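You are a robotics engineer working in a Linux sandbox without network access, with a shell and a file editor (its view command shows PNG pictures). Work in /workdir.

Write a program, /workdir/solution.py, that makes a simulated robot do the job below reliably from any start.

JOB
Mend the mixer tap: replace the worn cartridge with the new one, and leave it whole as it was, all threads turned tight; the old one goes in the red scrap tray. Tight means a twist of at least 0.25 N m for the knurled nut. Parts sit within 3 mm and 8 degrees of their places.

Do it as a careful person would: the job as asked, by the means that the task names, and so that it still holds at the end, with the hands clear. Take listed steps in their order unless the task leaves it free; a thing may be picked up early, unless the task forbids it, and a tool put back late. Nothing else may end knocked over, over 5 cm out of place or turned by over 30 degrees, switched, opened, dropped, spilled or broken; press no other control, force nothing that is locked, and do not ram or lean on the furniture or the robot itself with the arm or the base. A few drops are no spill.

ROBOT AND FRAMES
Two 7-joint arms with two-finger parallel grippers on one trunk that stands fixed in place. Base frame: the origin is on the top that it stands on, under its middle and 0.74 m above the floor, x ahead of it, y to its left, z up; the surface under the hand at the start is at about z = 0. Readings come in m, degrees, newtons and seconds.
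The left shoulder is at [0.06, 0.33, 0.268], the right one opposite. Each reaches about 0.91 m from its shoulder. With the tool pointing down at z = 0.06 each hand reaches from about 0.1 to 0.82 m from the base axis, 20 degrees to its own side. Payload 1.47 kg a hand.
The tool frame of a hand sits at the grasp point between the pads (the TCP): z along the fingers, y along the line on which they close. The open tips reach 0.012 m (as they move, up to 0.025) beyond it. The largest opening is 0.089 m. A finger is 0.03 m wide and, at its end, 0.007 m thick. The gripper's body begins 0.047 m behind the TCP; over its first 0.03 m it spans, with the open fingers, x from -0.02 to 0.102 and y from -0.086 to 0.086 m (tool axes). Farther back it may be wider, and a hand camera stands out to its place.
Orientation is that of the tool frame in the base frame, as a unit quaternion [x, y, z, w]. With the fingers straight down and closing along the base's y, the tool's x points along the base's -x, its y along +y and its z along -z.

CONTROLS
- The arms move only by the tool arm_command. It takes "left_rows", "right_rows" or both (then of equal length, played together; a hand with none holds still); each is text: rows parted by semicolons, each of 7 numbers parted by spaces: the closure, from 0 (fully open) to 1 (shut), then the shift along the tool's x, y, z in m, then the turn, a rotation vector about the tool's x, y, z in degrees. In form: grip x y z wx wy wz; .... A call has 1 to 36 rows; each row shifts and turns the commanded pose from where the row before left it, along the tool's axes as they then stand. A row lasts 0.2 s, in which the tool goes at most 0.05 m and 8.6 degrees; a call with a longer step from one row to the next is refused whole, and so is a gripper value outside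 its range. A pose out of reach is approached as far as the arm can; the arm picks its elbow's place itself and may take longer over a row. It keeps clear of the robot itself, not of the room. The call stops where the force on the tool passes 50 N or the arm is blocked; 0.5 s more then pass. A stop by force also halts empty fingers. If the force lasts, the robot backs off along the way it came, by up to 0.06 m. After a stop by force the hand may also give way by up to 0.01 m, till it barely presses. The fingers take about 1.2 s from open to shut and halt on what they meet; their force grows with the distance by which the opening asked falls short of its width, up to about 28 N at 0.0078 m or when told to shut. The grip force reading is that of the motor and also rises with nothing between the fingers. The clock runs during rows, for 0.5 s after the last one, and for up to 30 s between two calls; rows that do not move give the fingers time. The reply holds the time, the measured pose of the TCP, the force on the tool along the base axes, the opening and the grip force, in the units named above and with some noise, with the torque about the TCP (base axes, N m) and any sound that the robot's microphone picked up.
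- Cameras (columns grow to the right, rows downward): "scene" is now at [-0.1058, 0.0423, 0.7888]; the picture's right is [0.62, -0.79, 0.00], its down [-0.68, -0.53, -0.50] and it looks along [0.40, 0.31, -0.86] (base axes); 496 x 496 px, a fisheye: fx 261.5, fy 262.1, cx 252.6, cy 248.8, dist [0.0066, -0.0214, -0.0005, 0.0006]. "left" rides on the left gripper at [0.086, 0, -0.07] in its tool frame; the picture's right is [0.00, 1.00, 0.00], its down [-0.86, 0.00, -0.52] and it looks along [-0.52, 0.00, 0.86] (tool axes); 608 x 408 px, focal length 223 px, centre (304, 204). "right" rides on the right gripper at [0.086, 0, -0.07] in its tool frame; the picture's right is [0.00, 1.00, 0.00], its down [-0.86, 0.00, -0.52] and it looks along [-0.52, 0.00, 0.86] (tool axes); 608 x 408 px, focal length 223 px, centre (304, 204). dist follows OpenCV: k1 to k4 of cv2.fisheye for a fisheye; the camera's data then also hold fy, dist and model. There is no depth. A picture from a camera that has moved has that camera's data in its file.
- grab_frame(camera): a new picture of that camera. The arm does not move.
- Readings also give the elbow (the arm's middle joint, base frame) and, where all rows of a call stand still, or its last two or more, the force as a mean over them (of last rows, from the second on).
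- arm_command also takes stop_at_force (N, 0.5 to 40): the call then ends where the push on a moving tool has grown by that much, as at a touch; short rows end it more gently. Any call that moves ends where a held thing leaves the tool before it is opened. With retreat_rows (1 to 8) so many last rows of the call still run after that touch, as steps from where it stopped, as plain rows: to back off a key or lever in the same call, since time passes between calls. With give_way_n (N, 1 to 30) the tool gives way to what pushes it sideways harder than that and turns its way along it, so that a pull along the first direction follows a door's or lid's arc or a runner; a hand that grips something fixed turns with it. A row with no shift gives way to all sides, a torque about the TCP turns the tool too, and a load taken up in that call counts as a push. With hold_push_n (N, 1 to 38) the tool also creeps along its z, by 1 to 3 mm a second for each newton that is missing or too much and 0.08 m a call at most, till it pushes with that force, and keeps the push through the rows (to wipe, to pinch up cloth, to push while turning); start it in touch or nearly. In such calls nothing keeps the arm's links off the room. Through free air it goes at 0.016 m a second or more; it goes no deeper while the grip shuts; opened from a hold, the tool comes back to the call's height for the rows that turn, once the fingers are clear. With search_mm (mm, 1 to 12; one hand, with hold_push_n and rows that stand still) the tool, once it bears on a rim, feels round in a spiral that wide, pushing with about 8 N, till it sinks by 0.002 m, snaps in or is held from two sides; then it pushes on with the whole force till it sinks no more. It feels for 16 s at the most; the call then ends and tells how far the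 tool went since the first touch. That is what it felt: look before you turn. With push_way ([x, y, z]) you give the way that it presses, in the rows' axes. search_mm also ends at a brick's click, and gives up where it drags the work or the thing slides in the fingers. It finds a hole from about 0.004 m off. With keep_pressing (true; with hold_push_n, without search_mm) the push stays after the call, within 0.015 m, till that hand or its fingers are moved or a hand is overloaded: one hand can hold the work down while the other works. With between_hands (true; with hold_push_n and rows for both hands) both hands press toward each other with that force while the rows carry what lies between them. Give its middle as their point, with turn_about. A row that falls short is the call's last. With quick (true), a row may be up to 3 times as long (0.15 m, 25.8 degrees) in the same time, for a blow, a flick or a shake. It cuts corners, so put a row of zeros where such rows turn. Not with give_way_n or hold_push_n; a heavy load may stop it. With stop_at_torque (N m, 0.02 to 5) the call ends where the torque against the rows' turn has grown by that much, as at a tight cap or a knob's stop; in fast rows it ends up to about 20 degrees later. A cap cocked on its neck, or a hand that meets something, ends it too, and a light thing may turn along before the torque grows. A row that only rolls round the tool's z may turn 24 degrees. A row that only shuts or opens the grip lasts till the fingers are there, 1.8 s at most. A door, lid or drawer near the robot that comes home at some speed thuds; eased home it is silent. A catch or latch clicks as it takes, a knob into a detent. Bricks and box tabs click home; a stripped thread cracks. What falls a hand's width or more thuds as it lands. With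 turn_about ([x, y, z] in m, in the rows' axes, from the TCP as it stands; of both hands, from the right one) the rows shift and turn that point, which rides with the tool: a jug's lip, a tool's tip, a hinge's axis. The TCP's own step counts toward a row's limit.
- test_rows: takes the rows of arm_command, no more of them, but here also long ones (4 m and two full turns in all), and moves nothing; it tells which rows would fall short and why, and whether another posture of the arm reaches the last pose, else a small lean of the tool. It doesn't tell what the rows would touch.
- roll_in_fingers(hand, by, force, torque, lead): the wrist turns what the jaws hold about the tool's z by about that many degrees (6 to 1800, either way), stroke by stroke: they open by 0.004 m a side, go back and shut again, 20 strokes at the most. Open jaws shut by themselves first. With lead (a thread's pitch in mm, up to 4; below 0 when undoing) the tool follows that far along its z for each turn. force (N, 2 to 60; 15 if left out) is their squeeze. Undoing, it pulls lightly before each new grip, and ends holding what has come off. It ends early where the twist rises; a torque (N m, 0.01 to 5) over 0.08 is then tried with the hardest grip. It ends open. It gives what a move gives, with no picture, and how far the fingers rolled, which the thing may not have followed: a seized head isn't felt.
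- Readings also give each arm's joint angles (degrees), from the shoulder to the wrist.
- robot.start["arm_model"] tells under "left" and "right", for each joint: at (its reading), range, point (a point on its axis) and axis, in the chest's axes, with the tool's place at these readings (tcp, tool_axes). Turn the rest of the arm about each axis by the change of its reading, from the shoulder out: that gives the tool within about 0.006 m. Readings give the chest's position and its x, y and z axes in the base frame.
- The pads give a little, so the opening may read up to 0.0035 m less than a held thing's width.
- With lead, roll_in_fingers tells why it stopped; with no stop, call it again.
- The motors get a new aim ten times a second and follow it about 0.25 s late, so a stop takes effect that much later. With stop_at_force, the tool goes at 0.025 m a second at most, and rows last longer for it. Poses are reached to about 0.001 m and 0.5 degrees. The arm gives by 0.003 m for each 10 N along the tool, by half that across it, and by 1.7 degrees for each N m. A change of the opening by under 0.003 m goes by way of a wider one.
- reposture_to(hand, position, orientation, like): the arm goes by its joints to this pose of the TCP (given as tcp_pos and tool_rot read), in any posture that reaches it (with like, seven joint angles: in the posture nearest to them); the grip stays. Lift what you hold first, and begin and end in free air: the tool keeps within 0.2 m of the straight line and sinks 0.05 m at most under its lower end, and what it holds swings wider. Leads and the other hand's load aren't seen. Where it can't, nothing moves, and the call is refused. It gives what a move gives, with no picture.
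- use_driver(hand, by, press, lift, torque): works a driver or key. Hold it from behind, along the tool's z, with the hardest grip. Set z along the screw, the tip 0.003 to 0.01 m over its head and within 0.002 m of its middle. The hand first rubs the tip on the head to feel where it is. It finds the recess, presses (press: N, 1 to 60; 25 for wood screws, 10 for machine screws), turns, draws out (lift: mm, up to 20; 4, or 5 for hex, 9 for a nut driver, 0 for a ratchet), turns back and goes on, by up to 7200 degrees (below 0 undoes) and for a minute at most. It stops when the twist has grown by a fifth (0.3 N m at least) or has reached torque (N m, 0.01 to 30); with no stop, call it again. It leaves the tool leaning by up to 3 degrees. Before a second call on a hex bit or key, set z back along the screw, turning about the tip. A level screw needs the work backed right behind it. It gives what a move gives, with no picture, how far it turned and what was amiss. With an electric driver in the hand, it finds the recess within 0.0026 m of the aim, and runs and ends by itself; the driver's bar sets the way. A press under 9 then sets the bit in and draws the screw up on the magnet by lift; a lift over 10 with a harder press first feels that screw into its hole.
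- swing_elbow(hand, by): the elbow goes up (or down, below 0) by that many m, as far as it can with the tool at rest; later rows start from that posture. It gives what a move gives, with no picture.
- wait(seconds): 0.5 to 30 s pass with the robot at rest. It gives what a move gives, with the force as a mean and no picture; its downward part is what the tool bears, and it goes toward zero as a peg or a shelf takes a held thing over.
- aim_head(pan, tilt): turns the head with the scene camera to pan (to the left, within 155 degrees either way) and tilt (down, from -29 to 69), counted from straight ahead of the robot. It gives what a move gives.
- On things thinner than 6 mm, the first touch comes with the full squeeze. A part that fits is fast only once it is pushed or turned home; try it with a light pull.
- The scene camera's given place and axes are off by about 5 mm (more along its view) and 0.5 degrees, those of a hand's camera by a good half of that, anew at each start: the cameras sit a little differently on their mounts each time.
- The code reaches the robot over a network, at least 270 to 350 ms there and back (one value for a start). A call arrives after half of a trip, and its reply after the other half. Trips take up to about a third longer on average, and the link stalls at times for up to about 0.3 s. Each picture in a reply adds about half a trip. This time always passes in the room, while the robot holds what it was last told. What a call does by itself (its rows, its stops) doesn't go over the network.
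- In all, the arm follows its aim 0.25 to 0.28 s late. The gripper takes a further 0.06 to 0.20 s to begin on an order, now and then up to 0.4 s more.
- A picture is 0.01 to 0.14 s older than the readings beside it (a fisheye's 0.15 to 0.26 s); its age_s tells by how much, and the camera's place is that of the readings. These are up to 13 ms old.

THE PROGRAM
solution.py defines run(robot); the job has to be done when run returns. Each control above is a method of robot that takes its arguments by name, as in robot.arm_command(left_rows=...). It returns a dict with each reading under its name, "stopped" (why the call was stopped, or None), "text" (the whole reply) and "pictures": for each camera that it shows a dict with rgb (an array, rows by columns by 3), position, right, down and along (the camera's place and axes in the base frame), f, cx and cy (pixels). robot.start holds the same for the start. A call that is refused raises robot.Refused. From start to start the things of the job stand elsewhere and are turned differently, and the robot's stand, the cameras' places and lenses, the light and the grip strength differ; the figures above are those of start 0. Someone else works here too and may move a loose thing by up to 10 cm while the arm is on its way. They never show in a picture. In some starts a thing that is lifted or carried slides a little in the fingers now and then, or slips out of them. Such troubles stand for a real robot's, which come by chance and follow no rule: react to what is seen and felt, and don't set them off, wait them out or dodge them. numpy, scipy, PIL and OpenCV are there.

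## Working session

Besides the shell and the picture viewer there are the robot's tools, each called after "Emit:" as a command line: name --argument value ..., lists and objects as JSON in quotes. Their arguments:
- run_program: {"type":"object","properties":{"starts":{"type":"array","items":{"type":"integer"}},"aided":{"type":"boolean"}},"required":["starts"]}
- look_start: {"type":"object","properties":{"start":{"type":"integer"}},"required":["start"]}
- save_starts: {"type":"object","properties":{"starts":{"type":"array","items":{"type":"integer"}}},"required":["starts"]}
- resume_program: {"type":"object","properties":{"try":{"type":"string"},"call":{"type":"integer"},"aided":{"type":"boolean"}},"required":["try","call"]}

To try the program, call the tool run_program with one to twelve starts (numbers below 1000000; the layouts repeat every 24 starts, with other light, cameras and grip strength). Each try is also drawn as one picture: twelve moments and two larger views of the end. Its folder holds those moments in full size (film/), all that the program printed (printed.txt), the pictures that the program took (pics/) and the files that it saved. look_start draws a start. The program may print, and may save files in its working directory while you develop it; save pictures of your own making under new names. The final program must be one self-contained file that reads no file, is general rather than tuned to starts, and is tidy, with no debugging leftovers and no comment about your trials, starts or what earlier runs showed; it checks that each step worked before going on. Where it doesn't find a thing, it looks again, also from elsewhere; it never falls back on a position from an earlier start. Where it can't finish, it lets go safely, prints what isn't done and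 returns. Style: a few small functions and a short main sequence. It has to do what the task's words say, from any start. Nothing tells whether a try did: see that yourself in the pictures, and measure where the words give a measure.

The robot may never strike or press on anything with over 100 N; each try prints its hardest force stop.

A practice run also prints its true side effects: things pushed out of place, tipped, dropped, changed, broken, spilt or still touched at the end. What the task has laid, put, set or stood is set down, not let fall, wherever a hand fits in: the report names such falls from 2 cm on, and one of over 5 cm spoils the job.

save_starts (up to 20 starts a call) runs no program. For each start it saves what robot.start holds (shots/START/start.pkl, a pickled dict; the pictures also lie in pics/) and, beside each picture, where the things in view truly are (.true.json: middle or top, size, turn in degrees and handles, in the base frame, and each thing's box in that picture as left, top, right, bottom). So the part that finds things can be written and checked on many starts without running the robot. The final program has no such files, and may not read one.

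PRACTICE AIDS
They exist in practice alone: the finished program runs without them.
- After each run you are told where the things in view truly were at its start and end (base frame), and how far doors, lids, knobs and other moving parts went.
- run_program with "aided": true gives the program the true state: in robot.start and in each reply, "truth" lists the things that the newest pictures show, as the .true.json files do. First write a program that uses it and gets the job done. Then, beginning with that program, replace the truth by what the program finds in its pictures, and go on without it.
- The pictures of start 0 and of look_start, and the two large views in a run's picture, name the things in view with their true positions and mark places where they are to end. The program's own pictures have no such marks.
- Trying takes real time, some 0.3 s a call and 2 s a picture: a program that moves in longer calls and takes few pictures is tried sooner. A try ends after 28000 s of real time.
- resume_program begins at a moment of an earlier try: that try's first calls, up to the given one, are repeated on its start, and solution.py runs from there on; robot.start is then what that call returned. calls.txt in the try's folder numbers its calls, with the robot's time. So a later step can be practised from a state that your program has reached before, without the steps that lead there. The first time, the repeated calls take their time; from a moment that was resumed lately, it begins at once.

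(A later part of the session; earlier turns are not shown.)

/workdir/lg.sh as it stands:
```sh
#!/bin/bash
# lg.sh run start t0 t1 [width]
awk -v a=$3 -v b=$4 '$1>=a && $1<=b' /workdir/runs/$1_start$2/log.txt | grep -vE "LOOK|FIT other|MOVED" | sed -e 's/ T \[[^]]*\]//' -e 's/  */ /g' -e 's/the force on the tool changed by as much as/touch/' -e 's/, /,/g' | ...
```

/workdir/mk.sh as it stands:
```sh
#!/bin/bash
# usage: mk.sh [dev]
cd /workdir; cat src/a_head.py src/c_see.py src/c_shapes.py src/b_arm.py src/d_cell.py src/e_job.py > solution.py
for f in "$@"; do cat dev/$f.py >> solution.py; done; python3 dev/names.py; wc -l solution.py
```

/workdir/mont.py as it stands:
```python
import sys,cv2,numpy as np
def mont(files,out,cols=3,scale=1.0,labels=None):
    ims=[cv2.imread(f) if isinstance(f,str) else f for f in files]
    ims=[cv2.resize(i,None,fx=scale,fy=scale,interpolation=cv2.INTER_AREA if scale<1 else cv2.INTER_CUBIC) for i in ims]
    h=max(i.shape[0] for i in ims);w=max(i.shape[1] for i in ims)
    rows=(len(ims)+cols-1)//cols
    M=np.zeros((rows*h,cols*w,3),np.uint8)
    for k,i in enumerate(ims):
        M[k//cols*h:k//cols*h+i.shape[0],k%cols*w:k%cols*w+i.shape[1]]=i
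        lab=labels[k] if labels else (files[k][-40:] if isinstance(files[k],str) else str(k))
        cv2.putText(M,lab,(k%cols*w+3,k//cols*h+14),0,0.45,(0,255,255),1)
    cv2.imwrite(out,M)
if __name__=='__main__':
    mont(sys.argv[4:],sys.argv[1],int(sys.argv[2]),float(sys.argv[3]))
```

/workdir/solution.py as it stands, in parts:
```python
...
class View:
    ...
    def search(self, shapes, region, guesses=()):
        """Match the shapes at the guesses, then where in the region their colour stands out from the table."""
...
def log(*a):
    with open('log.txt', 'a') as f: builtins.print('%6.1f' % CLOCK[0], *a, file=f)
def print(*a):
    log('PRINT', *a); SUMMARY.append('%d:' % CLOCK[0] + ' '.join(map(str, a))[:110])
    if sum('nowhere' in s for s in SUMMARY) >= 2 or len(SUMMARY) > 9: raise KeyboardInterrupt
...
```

```bash
cd /workdir && ./lg.sh 045 271 350 480 200; echo; grep -n "SEARCH worn\|SEARCH scrap" runs/045_start274/log.txt | cut -c1-160
```

```text
 350.9 reposture_to l [0.166,0.1339,0.2305] h 262.3 lean 0.2 F [-0.2,0.0,1.1] w 0.0887 J [ 60 -53 0 157 0 76 -36] 
 350.9 SEARCH scrap tray score 0.34 at [0.0203 0.195 0. ] (no truth)
 350.9 SEARCH worn cartridge score 0.33 at [0.0223 0.2039 0. ] (no truth)
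 350.9 STEP scrap worn cartridge True
 356.7 move l [0.1665,0.1337,0.3508] h 262.5 lean 0.2 F [-0.7,-0.6,1.2] w 0.0887 J [ 60 -49 0 135 0 93 -37] 
 360.4 reposture_to l [0.604,0.08,0.3503] h 75.3 lean 0.1 F [-0.5,0.7,0.8] w 0.0887 J [25 28 0 58 0 93 99] 
 362.8 move l [0.6041,0.0792,0.2297] h 74.6 lean 0.1 F [-0.6,0.5,0.4] w 0.0887 J [25 25 0 82 0 71 99] 
 362.8 SEARCH new cartridge score 0.33 at [0.7032 0.0228 0. ] (no truth)
 362.8 PICK new cartridge left
 366.2 fingers l [0.6042,0.0794,0.2298] h 74.6 lean 0.1 F [0.14,0.4,0.03] w 0.0587 J [25 25 0 82 0 71 99] 
 369.1 reposture_to l [0.701,0.0236,0.2293] h -20.7 lean 8.8 F [1.3,0.6,-0.2] w 0.0587 J [24 46 1 52 -1 73 5] 
 375.2 move l [0.7026,0.0243,0.1075] h -20.6 lean 2.5 F [0.5,0.8,0.4] w 0.0587 J [24 57 1 49 -1 70 5] 
 375.2 FIT score 0.00 at [0.6979 0.0231 0. ] (no truth)
 375.2 FIT score 0.02 at [0.6821 0.0304 0. ] (no truth)
 375.2 PRINT fit new cartridge: the new cartridge is not where it was
 378.3 fingers l [0.7027,0.0244,0.1079] h -20.6 lean 2.5 F [-0.12,-0.07,-0.22] w 0.075 J [24 57 1 49 -1 70 5] 
 380.4 move l [0.7028,0.0231,0.2323] h -20.6 lean 8.6 F [-0.1,-0.4,1.1] w 0.075 J [24 47 2 49 -1 74 5] 
 382.1 fingers l [0.7027,0.0232,0.2321] h -20.6 lean 8.6 F [-0.02,0.01,0.06] w 0.0889 J [24 47 2 49 -1 74 5] 
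 385.0 reposture_to l [0.6037,0.0799,0.2303] h 75.3 lean 0.2 F [0.1,0.1,0.1] w 0.0889 J [25 25 0 83 0 71 99] 
 385.0 SEARCH new cartridge score 0.30 at [ 0.6796 -0.0562 0. ] (no truth)
 388.4 reposture_to l [0.5436,0.0802,0.2304] h 59.8 lean 0.0 F [1.0,0.2,0.3] w 0.0889 J [25 14 2 98 0 67 87] 
 388.4 SEARCH new cartridge score 0.39 at [ 0.6801 -0.0564 0. ] (no truth)
 388.4 PICK new cartridge right
 391.8 fingers r [0.1578,-0.2604,1.1278] h 35.6 lean 175.1 F [0.01,0.04,0.11] w 0.0586 J [ 35 -8 0 49 0 -36 0] 
 393.9 move l [0.5448,0.0794,0.349] h 59.8 lean 0.1 F [-0.1,0.3,0.0] w 0.0889 J [25 14 2 78 0 86 87] 
 396.6 reposture_to l [0.4147,0.145,0.3503] h -27.5 lean 0.2 F [0.3,-0.1,-1.1] w 0.0889 J [ 24 -15 2 112 0 82 0] 
 400.3 reposture_to l [0.1664,0.2751,1.128] h -27.4 lean 175.1 F [0.7,0.8,0.3] w 0.0889 J [ 32 -8 -2 49 0 -35 -2] 
 403.6 reposture_to r [0.3851,-0.0977,0.3497] h 35.4 lean 0.1 F [0.3,-0.3,-0.6] w 0.0586 J [ 32 -15 3 112 0 82 0] 
 406.3 reposture_to r [0.6705,-0.0265,0.2297] h 108.9 lean 2.9 F [-0.2,0.6,-0.9] w 0.0586 J [ 25 44 2 52 -1 79 -81] 
 408.1 move r [0.6679,-0.0276,0.2293] h 108.7 lean 22.0 F [-0.7,0.6,-0.6] w 0.0586 J [ 35 63 -7 21 -15 99 -78] 
 414.5 move r [0.6688,-0.0261,0.1002] h 108.9 lean 30.1 F [0.4,0.2,0.3] w 0.0586 J [ 39 62 -8 46 -21 81 -68] 
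 414.5 FIT score 0.31 at [ 0.6803 -0.0576 0. ] (no truth)
 414.5 FIT score 0.09 at [ 0.6801 -0.0564 0. ] (no truth)
 418.1 move r [0.6669,-0.0296,0.0987] h 115.3 lean 30.1 F [0.2,-0.4,-0.4] w 0.0586 J [ 39 55 -7 58 -24 73 -71] 
 419.5 move r [0.6674,-0.0283,0.1005] h 115.8 lean 29.9 F [0.7,-0.5,0.3] w 0.0586 J [ 39 55 -7 58 -24 72 -71] 
 421.6 feel r [0.6693,-0.036,0.09] h 115.4 lean 29.8 F [1.9,-0.1,-0.5] w 0.0586 J [ 39 55 -7 60 -24 71 -71] stopped in row 6 (right hand): touch 
 421.6 PRINT fit new cartridge: the fingers met something beside the new cartridge
 423.1 fingers r [0.6696,-0.035,0.0901] h 115.5 lean 29.8 F [2.07,-0.76,0.5] w 0.0749 J [ 39 55 -7 60 -24 71 -71] 
 424.7 release r [0.6605,-0.0181,0.1247] h 116.0 lean 29.8 F [0.5,-0.2,0.1] w 0.0749 J [ 40 54 -6 56 -24 76 -72] 
 426.6 move r [0.6606,-0.0174,0.1994] h 116.0 lean 29.8 F [-0.7,0.2,0.4] w 0.0749 J [ 40 52 -6 47 -24 85 -76] 
 428.6 move r [0.6609,-0.0165,0.2299] h 116.0 lean 2.0 F [-0.7,-0.3,-0.5] w 0.0749 J [ 25 45 4 51 -3 81 -86] 
 430.2 fingers r [0.661,-0.0166,0.2302] h 116.0 lean 2.0 F [0.26,-0.08,-0.06] w 0.0888 J [ 25 45 4 51 -3 81 -86] 
 432.6 reposture_to r [0.4656,0.1102,0.2302] h 66.8 lean 0.1 F [0.0,-0.1,0.3] w 0.0888 J [ 45 25 2 82 0 72 -19] 
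 432.6 SEARCH new cartridge score 0.38 at [ 0.6792 -0.0569 0. ] (no truth)
 432.6 PICK new cartridge right
 436.1 fingers r [0.4658,0.1101,0.2302] h 66.9 lean 0.3 F [-0.25,-0.09,0.15] w 0.0587 J [ 45 25 2 82 0 72 -19] 
 437.8 reposture_to r [0.6793,-0.0573,0.2288] h 61.8 lean 2.1 F [-0.2,0.0,0.2] w 0.0587 J [ 24 44 -2 53 1 80 -38] 
 443.9 move r [0.6787,-0.0565,0.1083] h 61.8 lean 0.2 F [-0.1,-0.6,0.1] w 0.0587 J [ 24 48 -1 64 1 66 -38] 
 443.9 FIT score 0.38 at [ 0.6798 -0.0576 0. ] (no truth)
 443.9 FIT score 0.09 at [ 0.6833 -0.0517 0. ] (no truth)
 447.1 move r [0.6799,-0.0579,0.1087] h 63.8 lean 0.3 F [-0.1,-1.1,-0.4] w 0.0587 J [ 24 49 -1 63 1 67 -40] 
 451.6 feel r [0.6799,-0.0588,0.0628] h 63.8 lean 0.3 F [-0.6,-0.3,1.0] w 0.0587 J [ 24 52 0 66 1 61 -40] 
 453.0 move r [0.6803,-0.0568,0.0621] h 63.6 lean 0.2 F [0.0,-0.4,0.0] w 0.0587 J [ 24 52 -1 66 0 61 -40] 
 454.5 move r [0.6798,-0.0568,0.0632] h 63.8 lean 0.2 F [-1.2,-0.6,0.4] w 0.0587 J [ 24 52 -1 66 0 61 -40] 
 456.3 fingers r [0.6798,-0.0568,0.064] h 64.0 lean 0.3 F [-0.2,0.22,0.29] w 0.024 J [ 24 52 0 66 0 61 -40] 
 458.7 pick r [0.6791,-0.0558,0.0928] h 64.0 lean 0.1 F [-0.5,-0.1,-1.4] w 0.024 J [ 24 50 0 65 0 64 -40] 
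 460.9 move r [0.6781,-0.0572,0.2325] h 64.1 lean 1.7 F [-0.5,0.3,-0.7] w 0.024 J [ 23 44 0 52 0 81 -40] 
 463.1 reposture_to r [0.2494,0.1221,0.2303] h 67.3 lean 0.3 F [0.9,0.2,-0.1] w 0.024 J [ 65 3 1 112 0 63 0] 
 469.2 move r [0.2496,0.1214,0.1065] h 67.3 lean 0.4 F [0.0,0.5,-1.6] w 0.024 J [ 68 13 -1 122 0 44 0] 
 473.6 feel r [0.2508,0.1207,0.0642] h 67.3 lean 0.5 F [0.2,-0.1,0.7] w 0.024 J [ 67 18 0 123 0 39 -1] stopped in row 16 (right hand): touch
 475.1 fingers r [0.2508,0.1207,0.0641] h 67.3 lean 0.6 F [-0.06,-0.4,-0.06] w 0.0395 J [ 67 18 0 123 0 39 -1] 
 477.3 move r [0.2504,0.1197,0.2308] h 67.3 lean 0.3 F [-0.7,-0.8,0.1] w 0.0395 J [ 66 3 0 112 0 64 0] 
 479.5 move r [0.2508,0.1209,0.3512] h 67.2 lean 0.3 F [1.1,-0.1,-0.1] w 0.0395 J [65 2 2 94 0 83 0] 

11:  23.8 SEARCH scrap tray score 0.00 at [0. 0. 0.] (no truth)
12:  23.8 SEARCH scrap tray score 0.00 at [0. 0. 0.] (no truth)
13:  23.8 SEARCH scrap tray score 0.00 at [0. 0. 0.] (no truth)
152: 273.5 SEARCH scrap tray score 0.32 at [0.2453 0.6198 0.    ] (no truth)
159: 276.9 SEARCH scrap tray score 0.37 at [0.2464 0.6302 0.    ] (no truth)
178: 308.1 SEARCH scrap tray score 0.35 at [0.2462 0.6299 0.    ] (no truth)
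192: 329.1 SEARCH scrap tray score 0.34 at [0.2466 0.6301 0.    ] (no truth)
198: 329.1 SEARCH worn cartridge score 0.43 at [0.2461 0.6284 0.    ] (no truth)
```

```bash
cd /workdir && grep -n "LOOK" runs/045_start271/log.txt | awk '$2>=340 && $2<=480' ; cat dev/dv.py
```

```text
187: 350.9 LOOK 18 peek
194: 350.9 LOOK 19 peek
204: 362.8 LOOK 20 peek
214: 375.2 LOOK 21 approach
222: 385.0 LOOK 22 peek
229: 388.4 LOOK 23 peek
244: 414.5 LOOK 24 approach
257: 432.6 LOOK 25 peek
267: 443.9 LOOK 26 approach
import sys,pickle,glob,cv2,numpy as np
sys.path.insert(0,'/workdir')
from mont import mont
fs=sys.argv[3:]
mont([pickle.load(open(f,'rb'))['P']['rgb'][:,:,::-1].copy() for f in fs],'/workdir/v/m.png',int(sys.argv[1]),float(sys.argv[2]),[f[5:].replace('/data','')[:-4] for f in fs])
```

```bash
cd /workdir && python3 dev/dv.py 2 1.0 runs/045_start271/data/023_* runs/045_start271/data/024_* runs/045_start271/data/025_* runs/045_start271/data/026_*
```

```text
(no output)
```

View /workdir/v/m.png

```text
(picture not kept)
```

View /workdir/runs/045_start271/room.png

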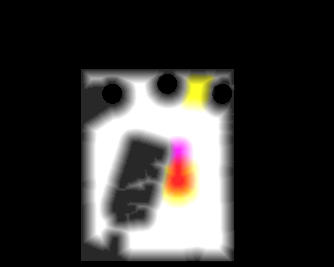

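```bash
cd /workdir && ls dev/old | tail -3 && ls dev/old/v38 && diff -r dev/old/v38 src; ls runs | tail -2
```

```text
v36shove
v37
v38
a_head.py
b_arm.py
c_see.py
c_shapes.py
d_cell.py
e_job.py
diff -r dev/old/v38/d_cell.py src/d_cell.py
7c7
<                  *product((-0.015, 0.015), (-0.07, -0.045, 0.045, 0.07), [-0.028]),
---
>                  *product((-0.015, 0.015), np.linspace(-0.07, 0.07, 7), [-0.028]),
diff -r dev/old/v38/e_job.py src/e_job.py
80,82c80,82
<     lift = max(0.03, on_tap(place) * (part.entry + 0.008 - place.p[2]))
<     arm.move(arm.pos + lift * UP - 0.1 * at(r[:, 2], 0), arm.rot, 0.01, slack=0.05)
<     if arm.hold.ready and arm.read("width") < part.width - 0.005:
---
>     lift = max(0.03, on_tap(place) * (part.entry + 0.008 - place.p[2])) * UP - 0.1 * at(r[:, 2], 0)
>     stuck = arm.play(arm.rows(arm.pos + lift, arm.rot, 0.01), stop_at_force=12)
>     if stuck or (arm.hold.ready and arm.read("width") < part.width - 0.005):
85c85
<         raise Failed(f"the {part.name} slid in the fingers and was put back")
---
>         raise Failed(f"the {part.name} did not come along and was put back")
045_start273
045_start274
```

```bash
cd /workdir && grep -h " pick [lr] " runs/045_start*/log.txt | grep -c . ; grep -h " pick [lr] " runs/045_start*/log.txt | grep -i stopped | cut -c1-250; grep -n "REFUSED" runs/045_start27[01]/log.txt | cut -c1-330
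```

```text
103
runs/045_start270/log.txt:182: 313.2 REFUSED reposture_to it found no way there; nothing moved {'hand': 'right', 'like': [-9.66894261743631, -14.949094205454038, 0.0, 112.62134629049945, 0.0, 82.32774791495459, -0.0], 'position': [0.4543178618182058, -0.3970820202964927, 0.35], 'orientation': [
runs/045_start271/log.txt:15:  24.1 REFUSED reposture_to it found no way there; nothing moved {'hand': 'left', 'like': [27.582729265787457, -14.950878583077124, 0.0, 112.63938444861392, 0.0, 82.3114941344632, 0.0], 'position': [0.4145372763349415, 0.14488844612443488, 0.35], 'orientation': [0.
```

```bash
cd /workdir && mkdir -p dev/old/v39 && cp src/*.py dev/old/v39/ && ./mk.sh && awk 'length>120' solution.py; grep -nE "open\(|pickle|truth|log\(|import os|import sys|start[ _]?[0-9]|TODO|debug" solution.py; python3 -c "
import ast,importlib.util
s=importlib.util.spec_from_file_location('solution','solution.py'); import sys; m=importlib.util.module_from_spec(s); sys.modules['solution']=m; s.loader.exec_module(m); print('imports', m.run)"; tail -15 solution.py; md5sum solution.py
```

```text
unused: ['run']
1139 solution.py
167:        log = np.log(rgb + 5)
imports <function run at 0x7fbea394cb80>
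                cell.places[failure.part] = failure.place
        if len(cell.spots) > LOOKS:
            break
    return False


def run(robot):
    cell = Cell(robot)
    steps = [(inspect, NEW), (remove, HANDLE), (remove, DOME), (remove, NUT), (scrap, WORN),
             (fit, NEW), (fit, NUT), (fit, DOME), (fit, HANDLE)]
    while steps and attempt(cell, *steps[0]):
        steps.pop(0)
    attempt(cell, leave, TAP)
    undone = ", ".join(f"{step.__name__} {part.name}" for step, part in steps)
    print(f"Not done: {undone}." if steps else "The tap is mended.")
8e9628c1afcbc778198e35f9a56248d6  solution.py
```

Emit:
run_program --starts '[275,276,277,278,279,280,281,282,283,284,285,286]'

```text
start 275: the program ran to its end; ended at 709 s after 324 calls; force stops 0; side effects: none; picture: runs/046_start275/film.png
truly, at the start (base frame, m): new cartridge middle [0.126, 0.066, 0.035], turned 99.0 degrees; tap handle middle [0.235, -0.152, 0.15], turned -90.0 degrees; trim dome middle [0.235, -0.12, 0.117], turned -90.0 degrees; scrap top [0.105, -0.68, 0.004], turned -94.0 degrees; leaflet middle [0.535, -0.245, 0.133], turned -78.0 degrees
truly, at the end (base frame, m): tap handle middle [0.236, -0.152, 0.15], turned -89.0 degrees; trim dome middle [0.235, -0.12, 0.117], turned -87.0 degrees; worn cartridge middle [0.106, -0.679, 0.039], turned -113.0 degrees; scrap top [0.105, -0.68, 0.004], turned -94.0 degrees
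The tap is mended.

start 276: the program ran to its end; ended at 710 s after 327 calls; force stops 0; side effects: none; picture: runs/046_start276/film.png
truly, at the start (base frame, m): new cartridge middle [0.072, -0.09, 0.035], turned 177.0 degrees; tap handle middle [0.235, -0.152, 0.15], turned -90.0 degrees; trim dome middle [0.235, -0.12, 0.117], turned -90.0 degrees; scrap top [0.105, -0.68, 0.004], turned -94.0 degrees; leaflet middle [0.544, -0.181, 0.133], turned -70.0 degrees
truly, at the end (base frame, m): tap handle middle [0.236, -0.152, 0.15], turned -88.0 degrees; trim dome middle [0.235, -0.12, 0.117], turned -90.0 degrees; worn cartridge middle [0.107, -0.681, 0.039], turned -113.0 degrees; scrap top [0.105, -0.68, 0.004], turned -94.0 degrees
The tap is mended.

start 277: the program ran to its end; ended at 662 s after 298 calls; force stops 0; side effects: none; picture: runs/046_start277/film.png
truly, at the start (base frame, m): new cartridge middle [0.703, 0.096, 0.035], turned -36.0 degrees; tap handle middle [0.548, 0.065, 0.15], turned 180.0 degrees; trim dome middle [0.58, 0.065, 0.117], turned 180.0 degrees; scrap top [0.02, 0.195, 0.004], turned 176.0 degrees; leaflet middle [0.551, -0.21, 0.133], turned -161.0 degrees
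truly, at the end (base frame, m): tap handle middle [0.548, 0.064, 0.15], turned -180.0 degrees; trim dome middle [0.58, 0.065, 0.117], turned -170.0 degrees; worn cartridge middle [0.023, 0.202, 0.039], turned -151.0 degrees; scrap top [0.02, 0.195, 0.004], turned 176.0 degrees
The tap is mended.

start 278: the program ran to its end; ended at 1231 s after 551 calls; force stops 0; side effects: none; picture: runs/046_start278/film.png
truly, at the start (base frame, m): new cartridge middle [0.184, -0.313, 0.035], turned -112.0 degrees; tap handle middle [0.115, -0.098, 0.15], turned 90.0 degrees; trim dome middle [0.115, -0.13, 0.117], turned 90.0 degrees
truly, at the end (base frame, m): new cartridge middle [0.115, -0.13, 0.114], turned 88.0 degrees; tap handle middle [0.116, -0.098, 0.15], turned 88.0 degrees; knurled nut middle [0.115, -0.13, 0.113], turned 132.0 degrees; trim dome middle [0.115, -0.13, 0.117], turned -60.0 degrees; worn cartridge middle [0.244, 0.43, 0.039], turned 121.0 degrees; scrap top [0.245, 0.43, 0.004], turned 86.0 degrees
remove trim dome: the trim dome slipped from the fingers
fit trim dome: the trim dome slipped from the fingers
fit trim dome: the trim dome slipped from the fingers
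The tap is mended.

start 279: the program ran to its end; ended at 799 s after 367 calls; force stops 0; side effects: none; picture: runs/046_start279/film.png
truly, at the start (base frame, m): new cartridge middle [0.565, -0.078, 0.035], turned 175.0 degrees; tap handle middle [0.548, 0.065, 0.15], turned 180.0 degrees; trim dome middle [0.58, 0.065, 0.117], turned 180.0 degrees; scrap top [0.02, 0.195, 0.004], turned 176.0 degrees; leaflet middle [0.569, -0.319, 0.133], turned -175.0 degrees
truly, at the end (base frame, m): tap handle middle [0.547, 0.065, 0.15], turned 180.0 degrees; trim dome middle [0.58, 0.065, 0.117], turned -179.0 degrees; worn cartridge middle [0.022, 0.203, 0.039], turned -150.0 degrees; scrap top [0.02, 0.195, 0.004], turned 176.0 degrees
The tap is mended.

start 280: the program ran to its end; ended at 919 s after 430 calls; force stops 0; side effects: none; picture: runs/046_start280/film.png
truly, at the start (base frame, m): new cartridge middle [0.255, -0.325, 0.035], turned -174.0 degrees; tap handle middle [0.165, -0.148, 0.15], turned 90.0 degrees; trim dome middle [0.165, -0.18, 0.117], turned 90.0 degrees; scrap top [0.295, 0.38, 0.004], turned 86.0 degrees
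truly, at the end (base frame, m): tap handle middle [0.164, -0.148, 0.15], turned 91.0 degrees; trim dome middle [0.165, -0.18, 0.117], turned 91.0 degrees; worn cartridge middle [0.295, 0.376, 0.039], turned 87.0 degrees; scrap top [0.295, 0.38, 0.004], turned 86.0 degrees
scrap worn cartridge: the worn cartridge is not where it was
The tap is mended.

start 281: the program ran to its end; ended at 720 s after 334 calls; force stops 0; side effects: none; picture: runs/046_start281/film.png
truly, at the start (base frame, m): new cartridge middle [0.317, 0.132, 0.035], turned 178.0 degrees; tap handle middle [0.165, 0.152, 0.15], turned 90.0 degrees; trim dome middle [0.165, 0.12, 0.117], turned 90.0 degrees; scrap top [0.295, 0.68, 0.004], turned 86.0 degrees; red scrap tray middle [0.295, 0.68, 0.015], turned 86.0 degrees
truly, at the end (base frame, m): tap handle middle [0.164, 0.152, 0.15], turned 91.0 degrees; trim dome middle [0.165, 0.12, 0.117], turned 90.0 degrees
The tap is mended.

start 282: the program ran to its end; ended at 867 s after 398 calls; force stops 0; side effects: none; picture: runs/046_start282/film.png
truly, at the start (base frame, m): new cartridge middle [0.762, 0.039, 0.035], turned -79.0 degrees; tap handle middle [0.548, 0.065, 0.15], turned 180.0 degrees; trim dome middle [0.58, 0.065, 0.117], turned 180.0 degrees; scrap top [0.02, 0.195, 0.004], turned 176.0 degrees; leaflet middle [0.6, -0.237, 0.133], turned 165.0 degrees
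truly, at the end (base frame, m): tap handle middle [0.547, 0.064, 0.15], turned -178.0 degrees; trim dome middle [0.58, 0.065, 0.117], turned 180.0 degrees; worn cartridge middle [0.024, 0.202, 0.039], turned -151.0 degrees; scrap top [0.02, 0.195, 0.004], turned 176.0 degrees
fit new cartridge: the new cartridge is not where it was
The tap is mended.

start 283: the program ran to its end; ended at 1275 s after 570 calls; force stops 0; side effects: none; picture: runs/046_start283/film.png
truly, at the start (base frame, m): new cartridge middle [0.622, 0.183, 0.035], turned 59.0 degrees; tap handle middle [0.548, 0.065, 0.15], turned 180.0 degrees; trim dome middle [0.58, 0.065, 0.117], turned 180.0 degrees; scrap top [0.02, 0.195, 0.004], turned 176.0 degrees; leaflet middle [0.697, -0.142, 0.133], turned -177.0 degrees
truly, at the end (base frame, m): tap handle middle [0.548, 0.065, 0.15], turned -179.0 degrees; trim dome middle [0.58, 0.065, 0.117], turned 43.0 degrees; worn cartridge middle [0.023, 0.205, 0.039], turned 169.0 degrees; scrap top [0.02, 0.195, 0.004], turned 176.0 degrees
fit trim dome: the trim dome slipped from the fingers
fit trim dome: the trim dome slipped from the fingers
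fit trim dome: the trim dome slipped from the fingers
fit trim dome: the trim dome slipped from the fingers
fit trim dome: the handle slipped from the fingers
The tap is mended.

start 284: the program ran to its end; ended at 747 s after 341 calls; force stops 0; side effects: none; picture: runs/046_start284/film.png
truly, at the start (base frame, m): new cartridge middle [0.311, 0.219, 0.035], turned 67.0 degrees; tap handle middle [0.185, -0.002, 0.15], turned -90.0 degrees; trim dome middle [0.185, 0.03, 0.117], turned -90.0 degrees; leaflet middle [0.533, 0.043, 0.133], turned -109.0 degrees
truly, at the end (base frame, m): tap handle middle [0.184, -0.003, 0.15], turned -91.0 degrees; trim dome middle [0.185, 0.03, 0.117], turned -90.0 degrees
The tap is mended.

start 285: the program ran to its end; ended at 720 s after 342 calls; force stops 0; side effects: none; picture: runs/046_start285/film.png
truly, at the start (base frame, m): new cartridge middle [0.154, -0.03, 0.035], turned -133.0 degrees; tap handle middle [0.235, -0.152, 0.15], turned -90.0 degrees; trim dome middle [0.235, -0.12, 0.117], turned -90.0 degrees; scrap top [0.105, -0.68, 0.004], turned -94.0 degrees; leaflet middle [0.589, -0.235, 0.133], turned -106.0 degrees
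truly, at the end (base frame, m): tap handle middle [0.236, -0.152, 0.15], turned -89.0 degrees; trim dome middle [0.235, -0.12, 0.117], turned -91.0 degrees; worn cartridge middle [0.106, -0.682, 0.039], turned -140.0 degrees; scrap top [0.105, -0.68, 0.004], turned -94.0 degrees
The tap is mended.

start 286: the program ran to its end; ended at 769 s after 345 calls; force stops 0; side effects: none; picture: runs/046_start286/film.png
truly, at the start (base frame, m): new cartridge middle [0.587, 0.235, 0.035], turned 96.0 degrees; tap handle middle [0.548, 0.065, 0.15], turned 180.0 degrees; trim dome middle [0.58, 0.065, 0.117], turned 180.0 degrees; scrap top [0.02, 0.195, 0.004], turned 176.0 degrees; leaflet middle [0.665, -0.178, 0.133], turned -162.0 degrees
truly, at the end (base frame, m): tap handle middle [0.548, 0.064, 0.15], turned -180.0 degrees; trim dome middle [0.58, 0.065, 0.117], turned -179.0 degrees; worn cartridge middle [0.023, 0.203, 0.039], turned 153.0 degrees; scrap top [0.02, 0.195, 0.004], turned 176.0 degrees
fit new cartridge: the new cartridge slipped from the fingers
The tap is mended.
```

```bash
cd /workdir && md5sum solution.py && ls runs/046_start281 runs/046_start281/film && ls runs/046_start281/pics | grep png | tr '\n' ' '; echo; ls runs/046_start284/pics | grep png | tr '\n' ' '; echo; sed -n '1,3p;230,236p' runs/046_start281/calls.txt | cut -c1-260; cat mont.py
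```

```text
8e9628c1afcbc778198e35f9a56248d6  solution.py
runs/046_start281:
calls.txt
film
film.png
pics
printed.txt
solution.py

runs/046_start281/film:
00_0s.png
01_20s.png
02_60s.png
03_87s.png
04_115s.png
05_172s.png
06_216s.png
07_305s.png
08_377s.png
09_470s.png
10_653s.png
11_720s.png
000_left.png 000_right.png 000_scene.png 008_scene.png 010_scene.png 012_scene.png 016_left.png 019_left.png 021_left.png 024_left.png 026_left.png 029_left.png 031_left.png 059_left.png 087_left.png 157_left.png 159_left.png 161_left.png 178_left.png 189_left.png 190_left.png 193_left.png 199_left.png 227_left.png 233_left.png 315_left.png 322_left.png 349_left.png 354_left.png 
000_left.png 000_right.png 000_scene.png 008_scene.png 010_scene.png 012_scene.png 016_left.png 019_left.png 021_left.png 024_left.png 026_left.png 029_left.png 031_left.png 034_left.png 036_left.png 039_left.png 041_left.png 070_left.png 097_left.png 164_left.png 171_right.png 191_right.png 202_right.png 203_right.png 210_left.png 216_left.png 248_left.png 255_left.png 319_left.png 326_left.png 354_left.png 360_left.png 
1 3.6 s reposture_to
2 7.5 s reposture_to
3 10.9 s reposture_to
230 505.5 s arm_command
231 507.1 s arm_command
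232 508.5 s arm_command
233 510.6 s arm_command
234 517.5 s arm_command
235 519.8 s arm_command
236 522.8 s arm_command
import sys,cv2,numpy as np
def mont(files,out,cols=3,scale=1.0,labels=None):
    ims=[cv2.imread(f) if isinstance(f,str) else f for f in files]
    ims=[cv2.resize(i,None,fx=scale,fy=scale,interpolation=cv2.INTER_AREA if scale<1 else cv2.INTER_CUBIC) for i in ims]
    h=max(i.shape[0] for i in ims);w=max(i.shape[1] for i in ims)
    rows=(len(ims)+cols-1)//cols
    M=np.zeros((rows*h,cols*w,3),np.uint8)
    for k,i in enumerate(ims):
        M[k//cols*h:k//cols*h+i.shape[0],k%cols*w:k%cols*w+i.shape[1]]=i
        lab=labels[k] if labels else (files[k][-40:] if isinstance(files[k],str) else str(k))
        cv2.putText(M,lab,(k%cols*w+3,k//cols*h+14),0,0.45,(0,255,255),1)
    cv2.imwrite(out,M)
if __name__=='__main__':
    mont(sys.argv[4:],sys.argv[1],int(sys.argv[2]),float(sys.argv[3]))
```

View /workdir/runs/046_start283/film.png

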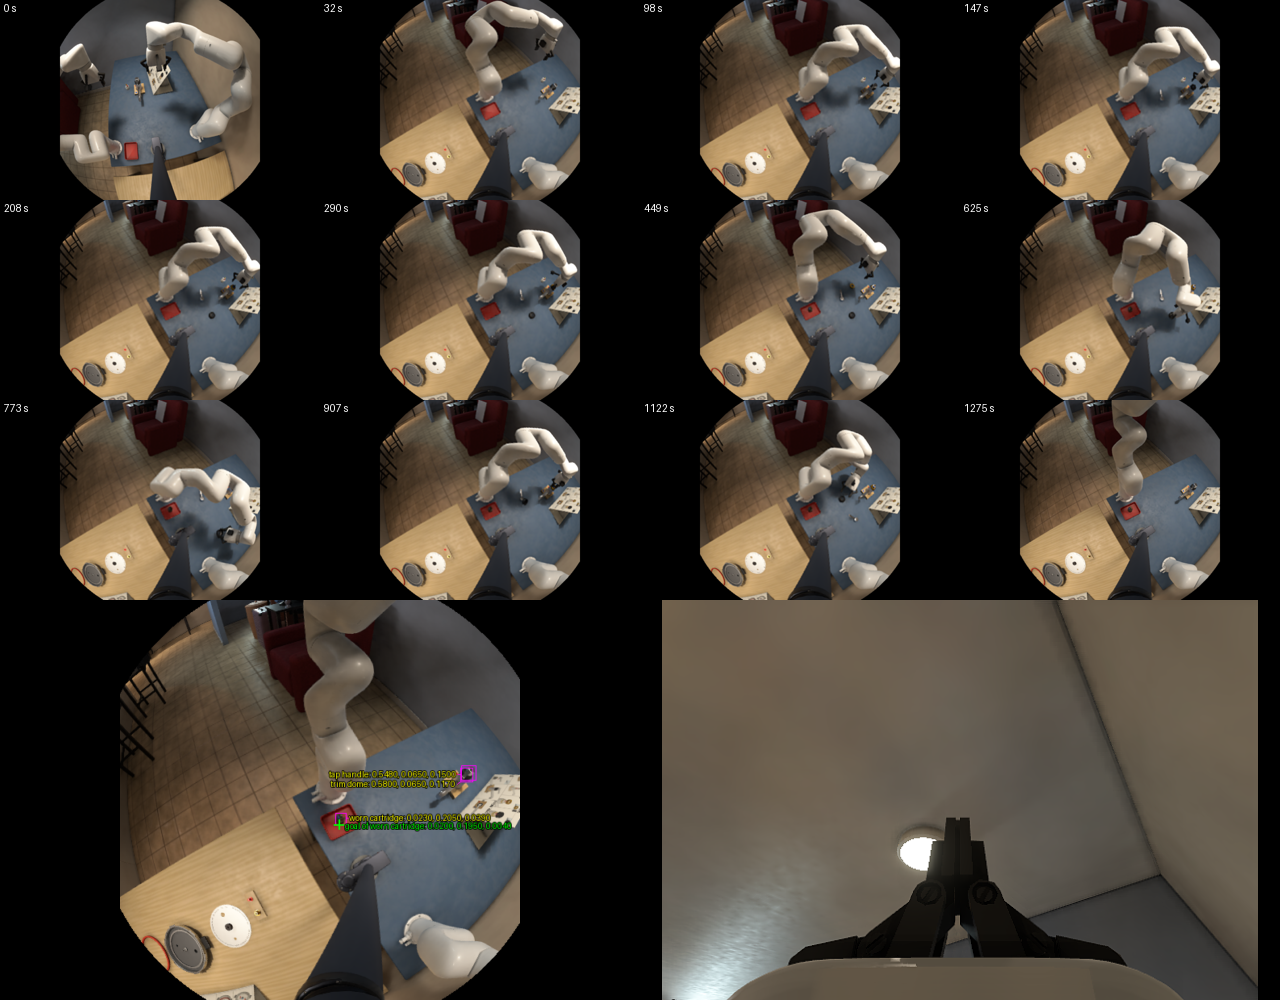

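```bash
cd /workdir && python3 mont.py v/m.png 2 1.0 runs/046_start281/pics/190_left.png runs/046_start284/pics/203_right.png runs/046_start281/pics/322_left.png runs/046_start284/pics/326_left.png
```

```text
(no output)
```

View /workdir/v/m.png

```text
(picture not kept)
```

Emit:
run_program --starts '[287,288,289,290,291,292,293,294,295,296,297,298]'

```text
start 287: the program ran to its end; ended at 777 s after 348 calls; force stops 0; side effects: none; picture: runs/047_start287/film.png
truly, at the start (base frame, m): new cartridge middle [0.148, -0.227, 0.035], turned 86.0 degrees; tap handle middle [0.235, -0.152, 0.15], turned -90.0 degrees; trim dome middle [0.235, -0.12, 0.117], turned -90.0 degrees; leaflet middle [0.57, -0.179, 0.133], turned -80.0 degrees
truly, at the end (base frame, m): tap handle middle [0.236, -0.152, 0.15], turned -89.0 degrees; trim dome middle [0.235, -0.12, 0.117], turned -93.0 degrees; worn cartridge middle [0.105, -0.68, 0.039], turned -99.0 degrees; scrap top [0.105, -0.68, 0.004], turned -94.0 degrees
remove knurled nut: the knurled nut slipped from the fingers
The tap is mended.

start 288: the program ran to its end; ended at 784 s after 353 calls; force stops 0; side effects: none; picture: runs/047_start288/film.png
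truly, at the start (base frame, m): new cartridge middle [0.764, 0.199, 0.035], turned -131.0 degrees; tap handle middle [0.548, 0.065, 0.15], turned 180.0 degrees; trim dome middle [0.58, 0.065, 0.117], turned 180.0 degrees; scrap top [0.02, 0.195, 0.004], turned 176.0 degrees; leaflet middle [0.548, -0.216, 0.133], turned 162.0 degrees
truly, at the end (base frame, m): tap handle middle [0.548, 0.064, 0.15], turned -179.0 degrees; trim dome middle [0.58, 0.065, 0.117], turned 177.0 degrees; worn cartridge middle [0.023, 0.203, 0.039], turned -170.0 degrees; scrap top [0.02, 0.195, 0.004], turned 176.0 degrees
fit new cartridge: the new cartridge did not come along and was put back
The tap is mended.

start 289: the program ran to its end; ended at 720 s after 323 calls; force stops 0; side effects: none; picture: runs/047_start289/film.png
truly, at the start (base frame, m): new cartridge middle [0.654, 0.209, 0.035], turned -145.0 degrees; tap handle middle [0.548, 0.065, 0.15], turned 180.0 degrees; trim dome middle [0.58, 0.065, 0.117], turned 180.0 degrees; scrap top [0.02, 0.195, 0.004], turned 176.0 degrees; leaflet middle [0.606, -0.14, 0.133], turned -160.0 degrees
truly, at the end (base frame, m): tap handle middle [0.548, 0.065, 0.15], turned 180.0 degrees; trim dome middle [0.58, 0.065, 0.117], turned 180.0 degrees; worn cartridge middle [0.024, 0.205, 0.039], turned 156.0 degrees; scrap top [0.02, 0.195, 0.004], turned 176.0 degrees
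fit new cartridge: the new cartridge is not where it was
The tap is mended.

start 290: the program ran to its end; ended at 710 s after 307 calls; force stops 0; side effects: none; picture: runs/047_start290/film.png
truly, at the start (base frame, m): new cartridge middle [0.534, 0.164, 0.035], turned -47.0 degrees; tap handle middle [0.548, 0.065, 0.15], turned 180.0 degrees; trim dome middle [0.58, 0.065, 0.117], turned 180.0 degrees; scrap top [0.02, 0.195, 0.004], turned 176.0 degrees; leaflet middle [0.581, -0.182, 0.133], turned 162.0 degrees
truly, at the end (base frame, m): tap handle middle [0.548, 0.065, 0.15], turned 179.0 degrees; trim dome middle [0.58, 0.065, 0.117], turned 180.0 degrees; worn cartridge middle [0.022, 0.205, 0.039], turned -151.0 degrees; scrap top [0.02, 0.195, 0.004], turned 176.0 degrees
The tap is mended.

start 291: the program ran to its end; ended at 685 s after 318 calls; force stops 0; side effects: none; picture: runs/047_start291/film.png
truly, at the start (base frame, m): new cartridge middle [0.615, 0.196, 0.035], turned 40.0 degrees; tap handle middle [0.548, 0.065, 0.15], turned 180.0 degrees; trim dome middle [0.58, 0.065, 0.117], turned 180.0 degrees; scrap top [0.02, 0.195, 0.004], turned 176.0 degrees; leaflet middle [0.693, -0.179, 0.133], turned -162.0 degrees
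truly, at the end (base frame, m): tap handle middle [0.548, 0.064, 0.15], turned -178.0 degrees; trim dome middle [0.58, 0.065, 0.117], turned 179.0 degrees; worn cartridge middle [0.024, 0.201, 0.039], turned -152.0 degrees; scrap top [0.02, 0.195, 0.004], turned 176.0 degrees
The tap is mended.

start 292: the program ran to its end; ended at 765 s after 352 calls; force stops 0; side effects: none; picture: runs/047_start292/film.png
truly, at the start (base frame, m): new cartridge middle [0.307, -0.239, 0.035], turned -2.0 degrees; tap handle middle [0.165, -0.148, 0.15], turned 90.0 degrees; trim dome middle [0.165, -0.18, 0.117], turned 90.0 degrees; scrap top [0.295, 0.38, 0.004], turned 86.0 degrees
truly, at the end (base frame, m): tap handle middle [0.165, -0.148, 0.151], turned 90.0 degrees; knurled nut middle [0.165, -0.18, 0.113], turned 61.0 degrees; trim dome middle [0.165, -0.18, 0.117], turned 93.0 degrees; worn cartridge middle [0.295, 0.378, 0.039], turned -1.0 degrees; scrap top [0.295, 0.38, 0.004], turned 86.0 degrees
The tap is mended.

start 293: the program ran to its end; ended at 766 s after 332 calls; force stops 0; side effects: none; picture: runs/047_start293/film.png
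truly, at the start (base frame, m): new cartridge middle [0.199, 0.001, 0.035], turned -94.0 degrees; tap handle middle [0.274, -0.224, 0.15], turned -45.0 degrees; trim dome middle [0.251, -0.202, 0.117], turned -45.0 degrees; scrap top [0.555, -0.69, 0.004], turned -49.0 degrees; leaflet middle [0.508, -0.122, 0.133], turned -47.0 degrees; red scrap tray middle [0.555, -0.69, 0.015], turned -49.0 degrees
truly, at the end (base frame, m): tap handle middle [0.273, -0.225, 0.15], turned -46.0 degrees; trim dome middle [0.251, -0.202, 0.117], turned -45.0 degrees; worn cartridge middle [0.555, -0.69, 0.039], turned -96.0 degrees; scrap top [0.555, -0.69, 0.004], turned -49.0 degrees
The tap is mended.

start 294: the program ran to its end; ended at 883 s after 413 calls; force stops 0; side effects: none; picture: runs/047_start294/film.png
truly, at the start (base frame, m): new cartridge middle [0.335, -0.205, 0.035], turned -132.0 degrees; tap handle middle [0.165, -0.148, 0.15], turned 90.0 degrees; trim dome middle [0.165, -0.18, 0.117], turned 90.0 degrees; scrap top [0.295, 0.38, 0.004], turned 86.0 degrees; red scrap tray middle [0.295, 0.38, 0.015], turned 86.0 degrees
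truly, at the end (base frame, m): tap handle middle [0.165, -0.148, 0.15], turned 89.0 degrees; trim dome middle [0.165, -0.18, 0.117], turned 86.0 degrees; worn cartridge middle [0.295, 0.377, 0.039], turned -18.0 degrees; scrap top [0.295, 0.38, 0.004], turned 86.0 degrees
scrap worn cartridge: the worn cartridge slipped from the fingers
The tap is mended.

start 295: the program ran to its end; ended at 738 s after 331 calls; force stops 0; side effects: none; picture: runs/047_start295/film.png
truly, at the start (base frame, m): new cartridge middle [0.703, 0.023, 0.035], turned -96.0 degrees; tap handle middle [0.548, 0.065, 0.15], turned 180.0 degrees; trim dome middle [0.58, 0.065, 0.117], turned 180.0 degrees; scrap top [0.02, 0.195, 0.004], turned 176.0 degrees; leaflet middle [0.564, -0.177, 0.133], turned 163.0 degrees
truly, at the end (base frame, m): tap handle middle [0.548, 0.065, 0.15], turned -180.0 degrees; trim dome middle [0.58, 0.065, 0.117], turned 179.0 degrees; worn cartridge middle [0.021, 0.202, 0.039], turned -151.0 degrees; scrap top [0.02, 0.195, 0.004], turned 176.0 degrees
The tap is mended.

start 296: the program ran to its end; ended at 714 s after 319 calls; force stops 0; side effects: none; picture: runs/047_start296/film.png
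truly, at the start (base frame, m): new cartridge middle [0.17, 0.006, 0.035], turned -15.0 degrees; tap handle middle [0.274, -0.224, 0.15], turned -45.0 degrees; trim dome middle [0.251, -0.202, 0.117], turned -45.0 degrees; scrap top [0.555, -0.689, 0.004], turned -49.0 degrees; leaflet middle [0.425, 0.024, 0.133], turned -40.0 degrees
truly, at the end (base frame, m): new cartridge middle [0.251, -0.201, 0.114], turned -44.0 degrees; tap handle middle [0.274, -0.224, 0.15], turned -44.0 degrees; trim dome middle [0.251, -0.202, 0.117], turned -47.0 degrees; worn cartridge middle [0.556, -0.691, 0.039], turned -81.0 degrees; scrap top [0.555, -0.689, 0.004], turned -49.0 degrees
The tap is mended.

start 297: the program ran to its end; ended at 734 s after 333 calls; force stops 0; side effects: none; picture: runs/047_start297/film.png
truly, at the start (base frame, m): new cartridge middle [0.545, 0.217, 0.035], turned 96.0 degrees; tap handle middle [0.548, 0.065, 0.15], turned -180.0 degrees; trim dome middle [0.58, 0.065, 0.117], turned 180.0 degrees; scrap top [0.02, 0.195, 0.004], turned 176.0 degrees; leaflet middle [0.68, -0.254, 0.133], turned -162.0 degrees
truly, at the end (base frame, m): tap handle middle [0.548, 0.065, 0.15], turned 179.0 degrees; trim dome middle [0.58, 0.065, 0.117], turned -175.0 degrees; worn cartridge middle [0.022, 0.204, 0.039], turned -165.0 degrees; scrap top [0.02, 0.195, 0.004], turned 176.0 degrees
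The tap is mended.

start 298: the program ran to its end; ended at 713 s after 313 calls; force stops 0; side effects: none; picture: runs/047_start298/film.png
truly, at the start (base frame, m): new cartridge middle [0.118, -0.082, 0.035], turned 143.0 degrees; tap handle middle [0.115, 0.102, 0.15], turned 90.0 degrees; trim dome middle [0.115, 0.07, 0.117], turned 90.0 degrees; red scrap tray middle [0.245, 0.63, 0.015], turned 86.0 degrees
truly, at the end (base frame, m): tap handle middle [0.115, 0.102, 0.15], turned 90.0 degrees; trim dome middle [0.115, 0.07, 0.117], turned 90.0 degrees
The tap is mended.
```

```bash
cd /workdir && md5sum solution.py runs/047_start298/solution.py runs/046_start275/solution.py && python3 - <<'EOF'
import re,glob
out=[]
for f in sorted(glob.glob('runs/045_start*/log.txt')):
    t=[float(m.group(1)) for l in open(f) if ' nudge ' in l for m in [re.search(r' T \[[^,]*,[^,]*, ([-0-9.]+)\]',l)] if m]
    out.append(max(t))
print('highest twist on the nut per logged try:',out)
EOF
cat runs/04[67]_start*/printed.txt | sort | uniq -c; echo tries with slips: $(grep -l slipped runs/04[67]_start*/printed.txt | wc -l)
F=$(ls runs/047_start298/pics/*.png | awk -F/ '{n=substr($4,1,3)+0; if(n>=165 && n<=190) print}' | head -5); echo $F; python3 mont.py v/m.png 3 0.7 $F runs/047_start298/film/11_*
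```

```text
8e9628c1afcbc778198e35f9a56248d6  solution.py
8e9628c1afcbc778198e35f9a56248d6  runs/047_start298/solution.py
8e9628c1afcbc778198e35f9a56248d6  runs/046_start275/solution.py
highest twist on the nut per logged try: [0.42, 0.42, 0.35, 0.4, 0.42, 0.47, 0.44, 0.42, 0.49, 0.42, 0.39, 0.52]
     24 The tap is mended.
      1 fit new cartridge: the new cartridge did not come along and was put back
      2 fit new cartridge: the new cartridge is not where it was
      1 fit new cartridge: the new cartridge slipped from the fingers
      1 fit trim dome: the handle slipped from the fingers
      6 fit trim dome: the trim dome slipped from the fingers
      1 remove knurled nut: the knurled nut slipped from the fingers
      1 remove trim dome: the trim dome slipped from the fingers
      1 scrap worn cartridge: the worn cartridge is not where it was
      1 scrap worn cartridge: the worn cartridge slipped from the fingers
tries with slips: 5
runs/047_start298/pics/165_left.png runs/047_start298/pics/185_left.png
```

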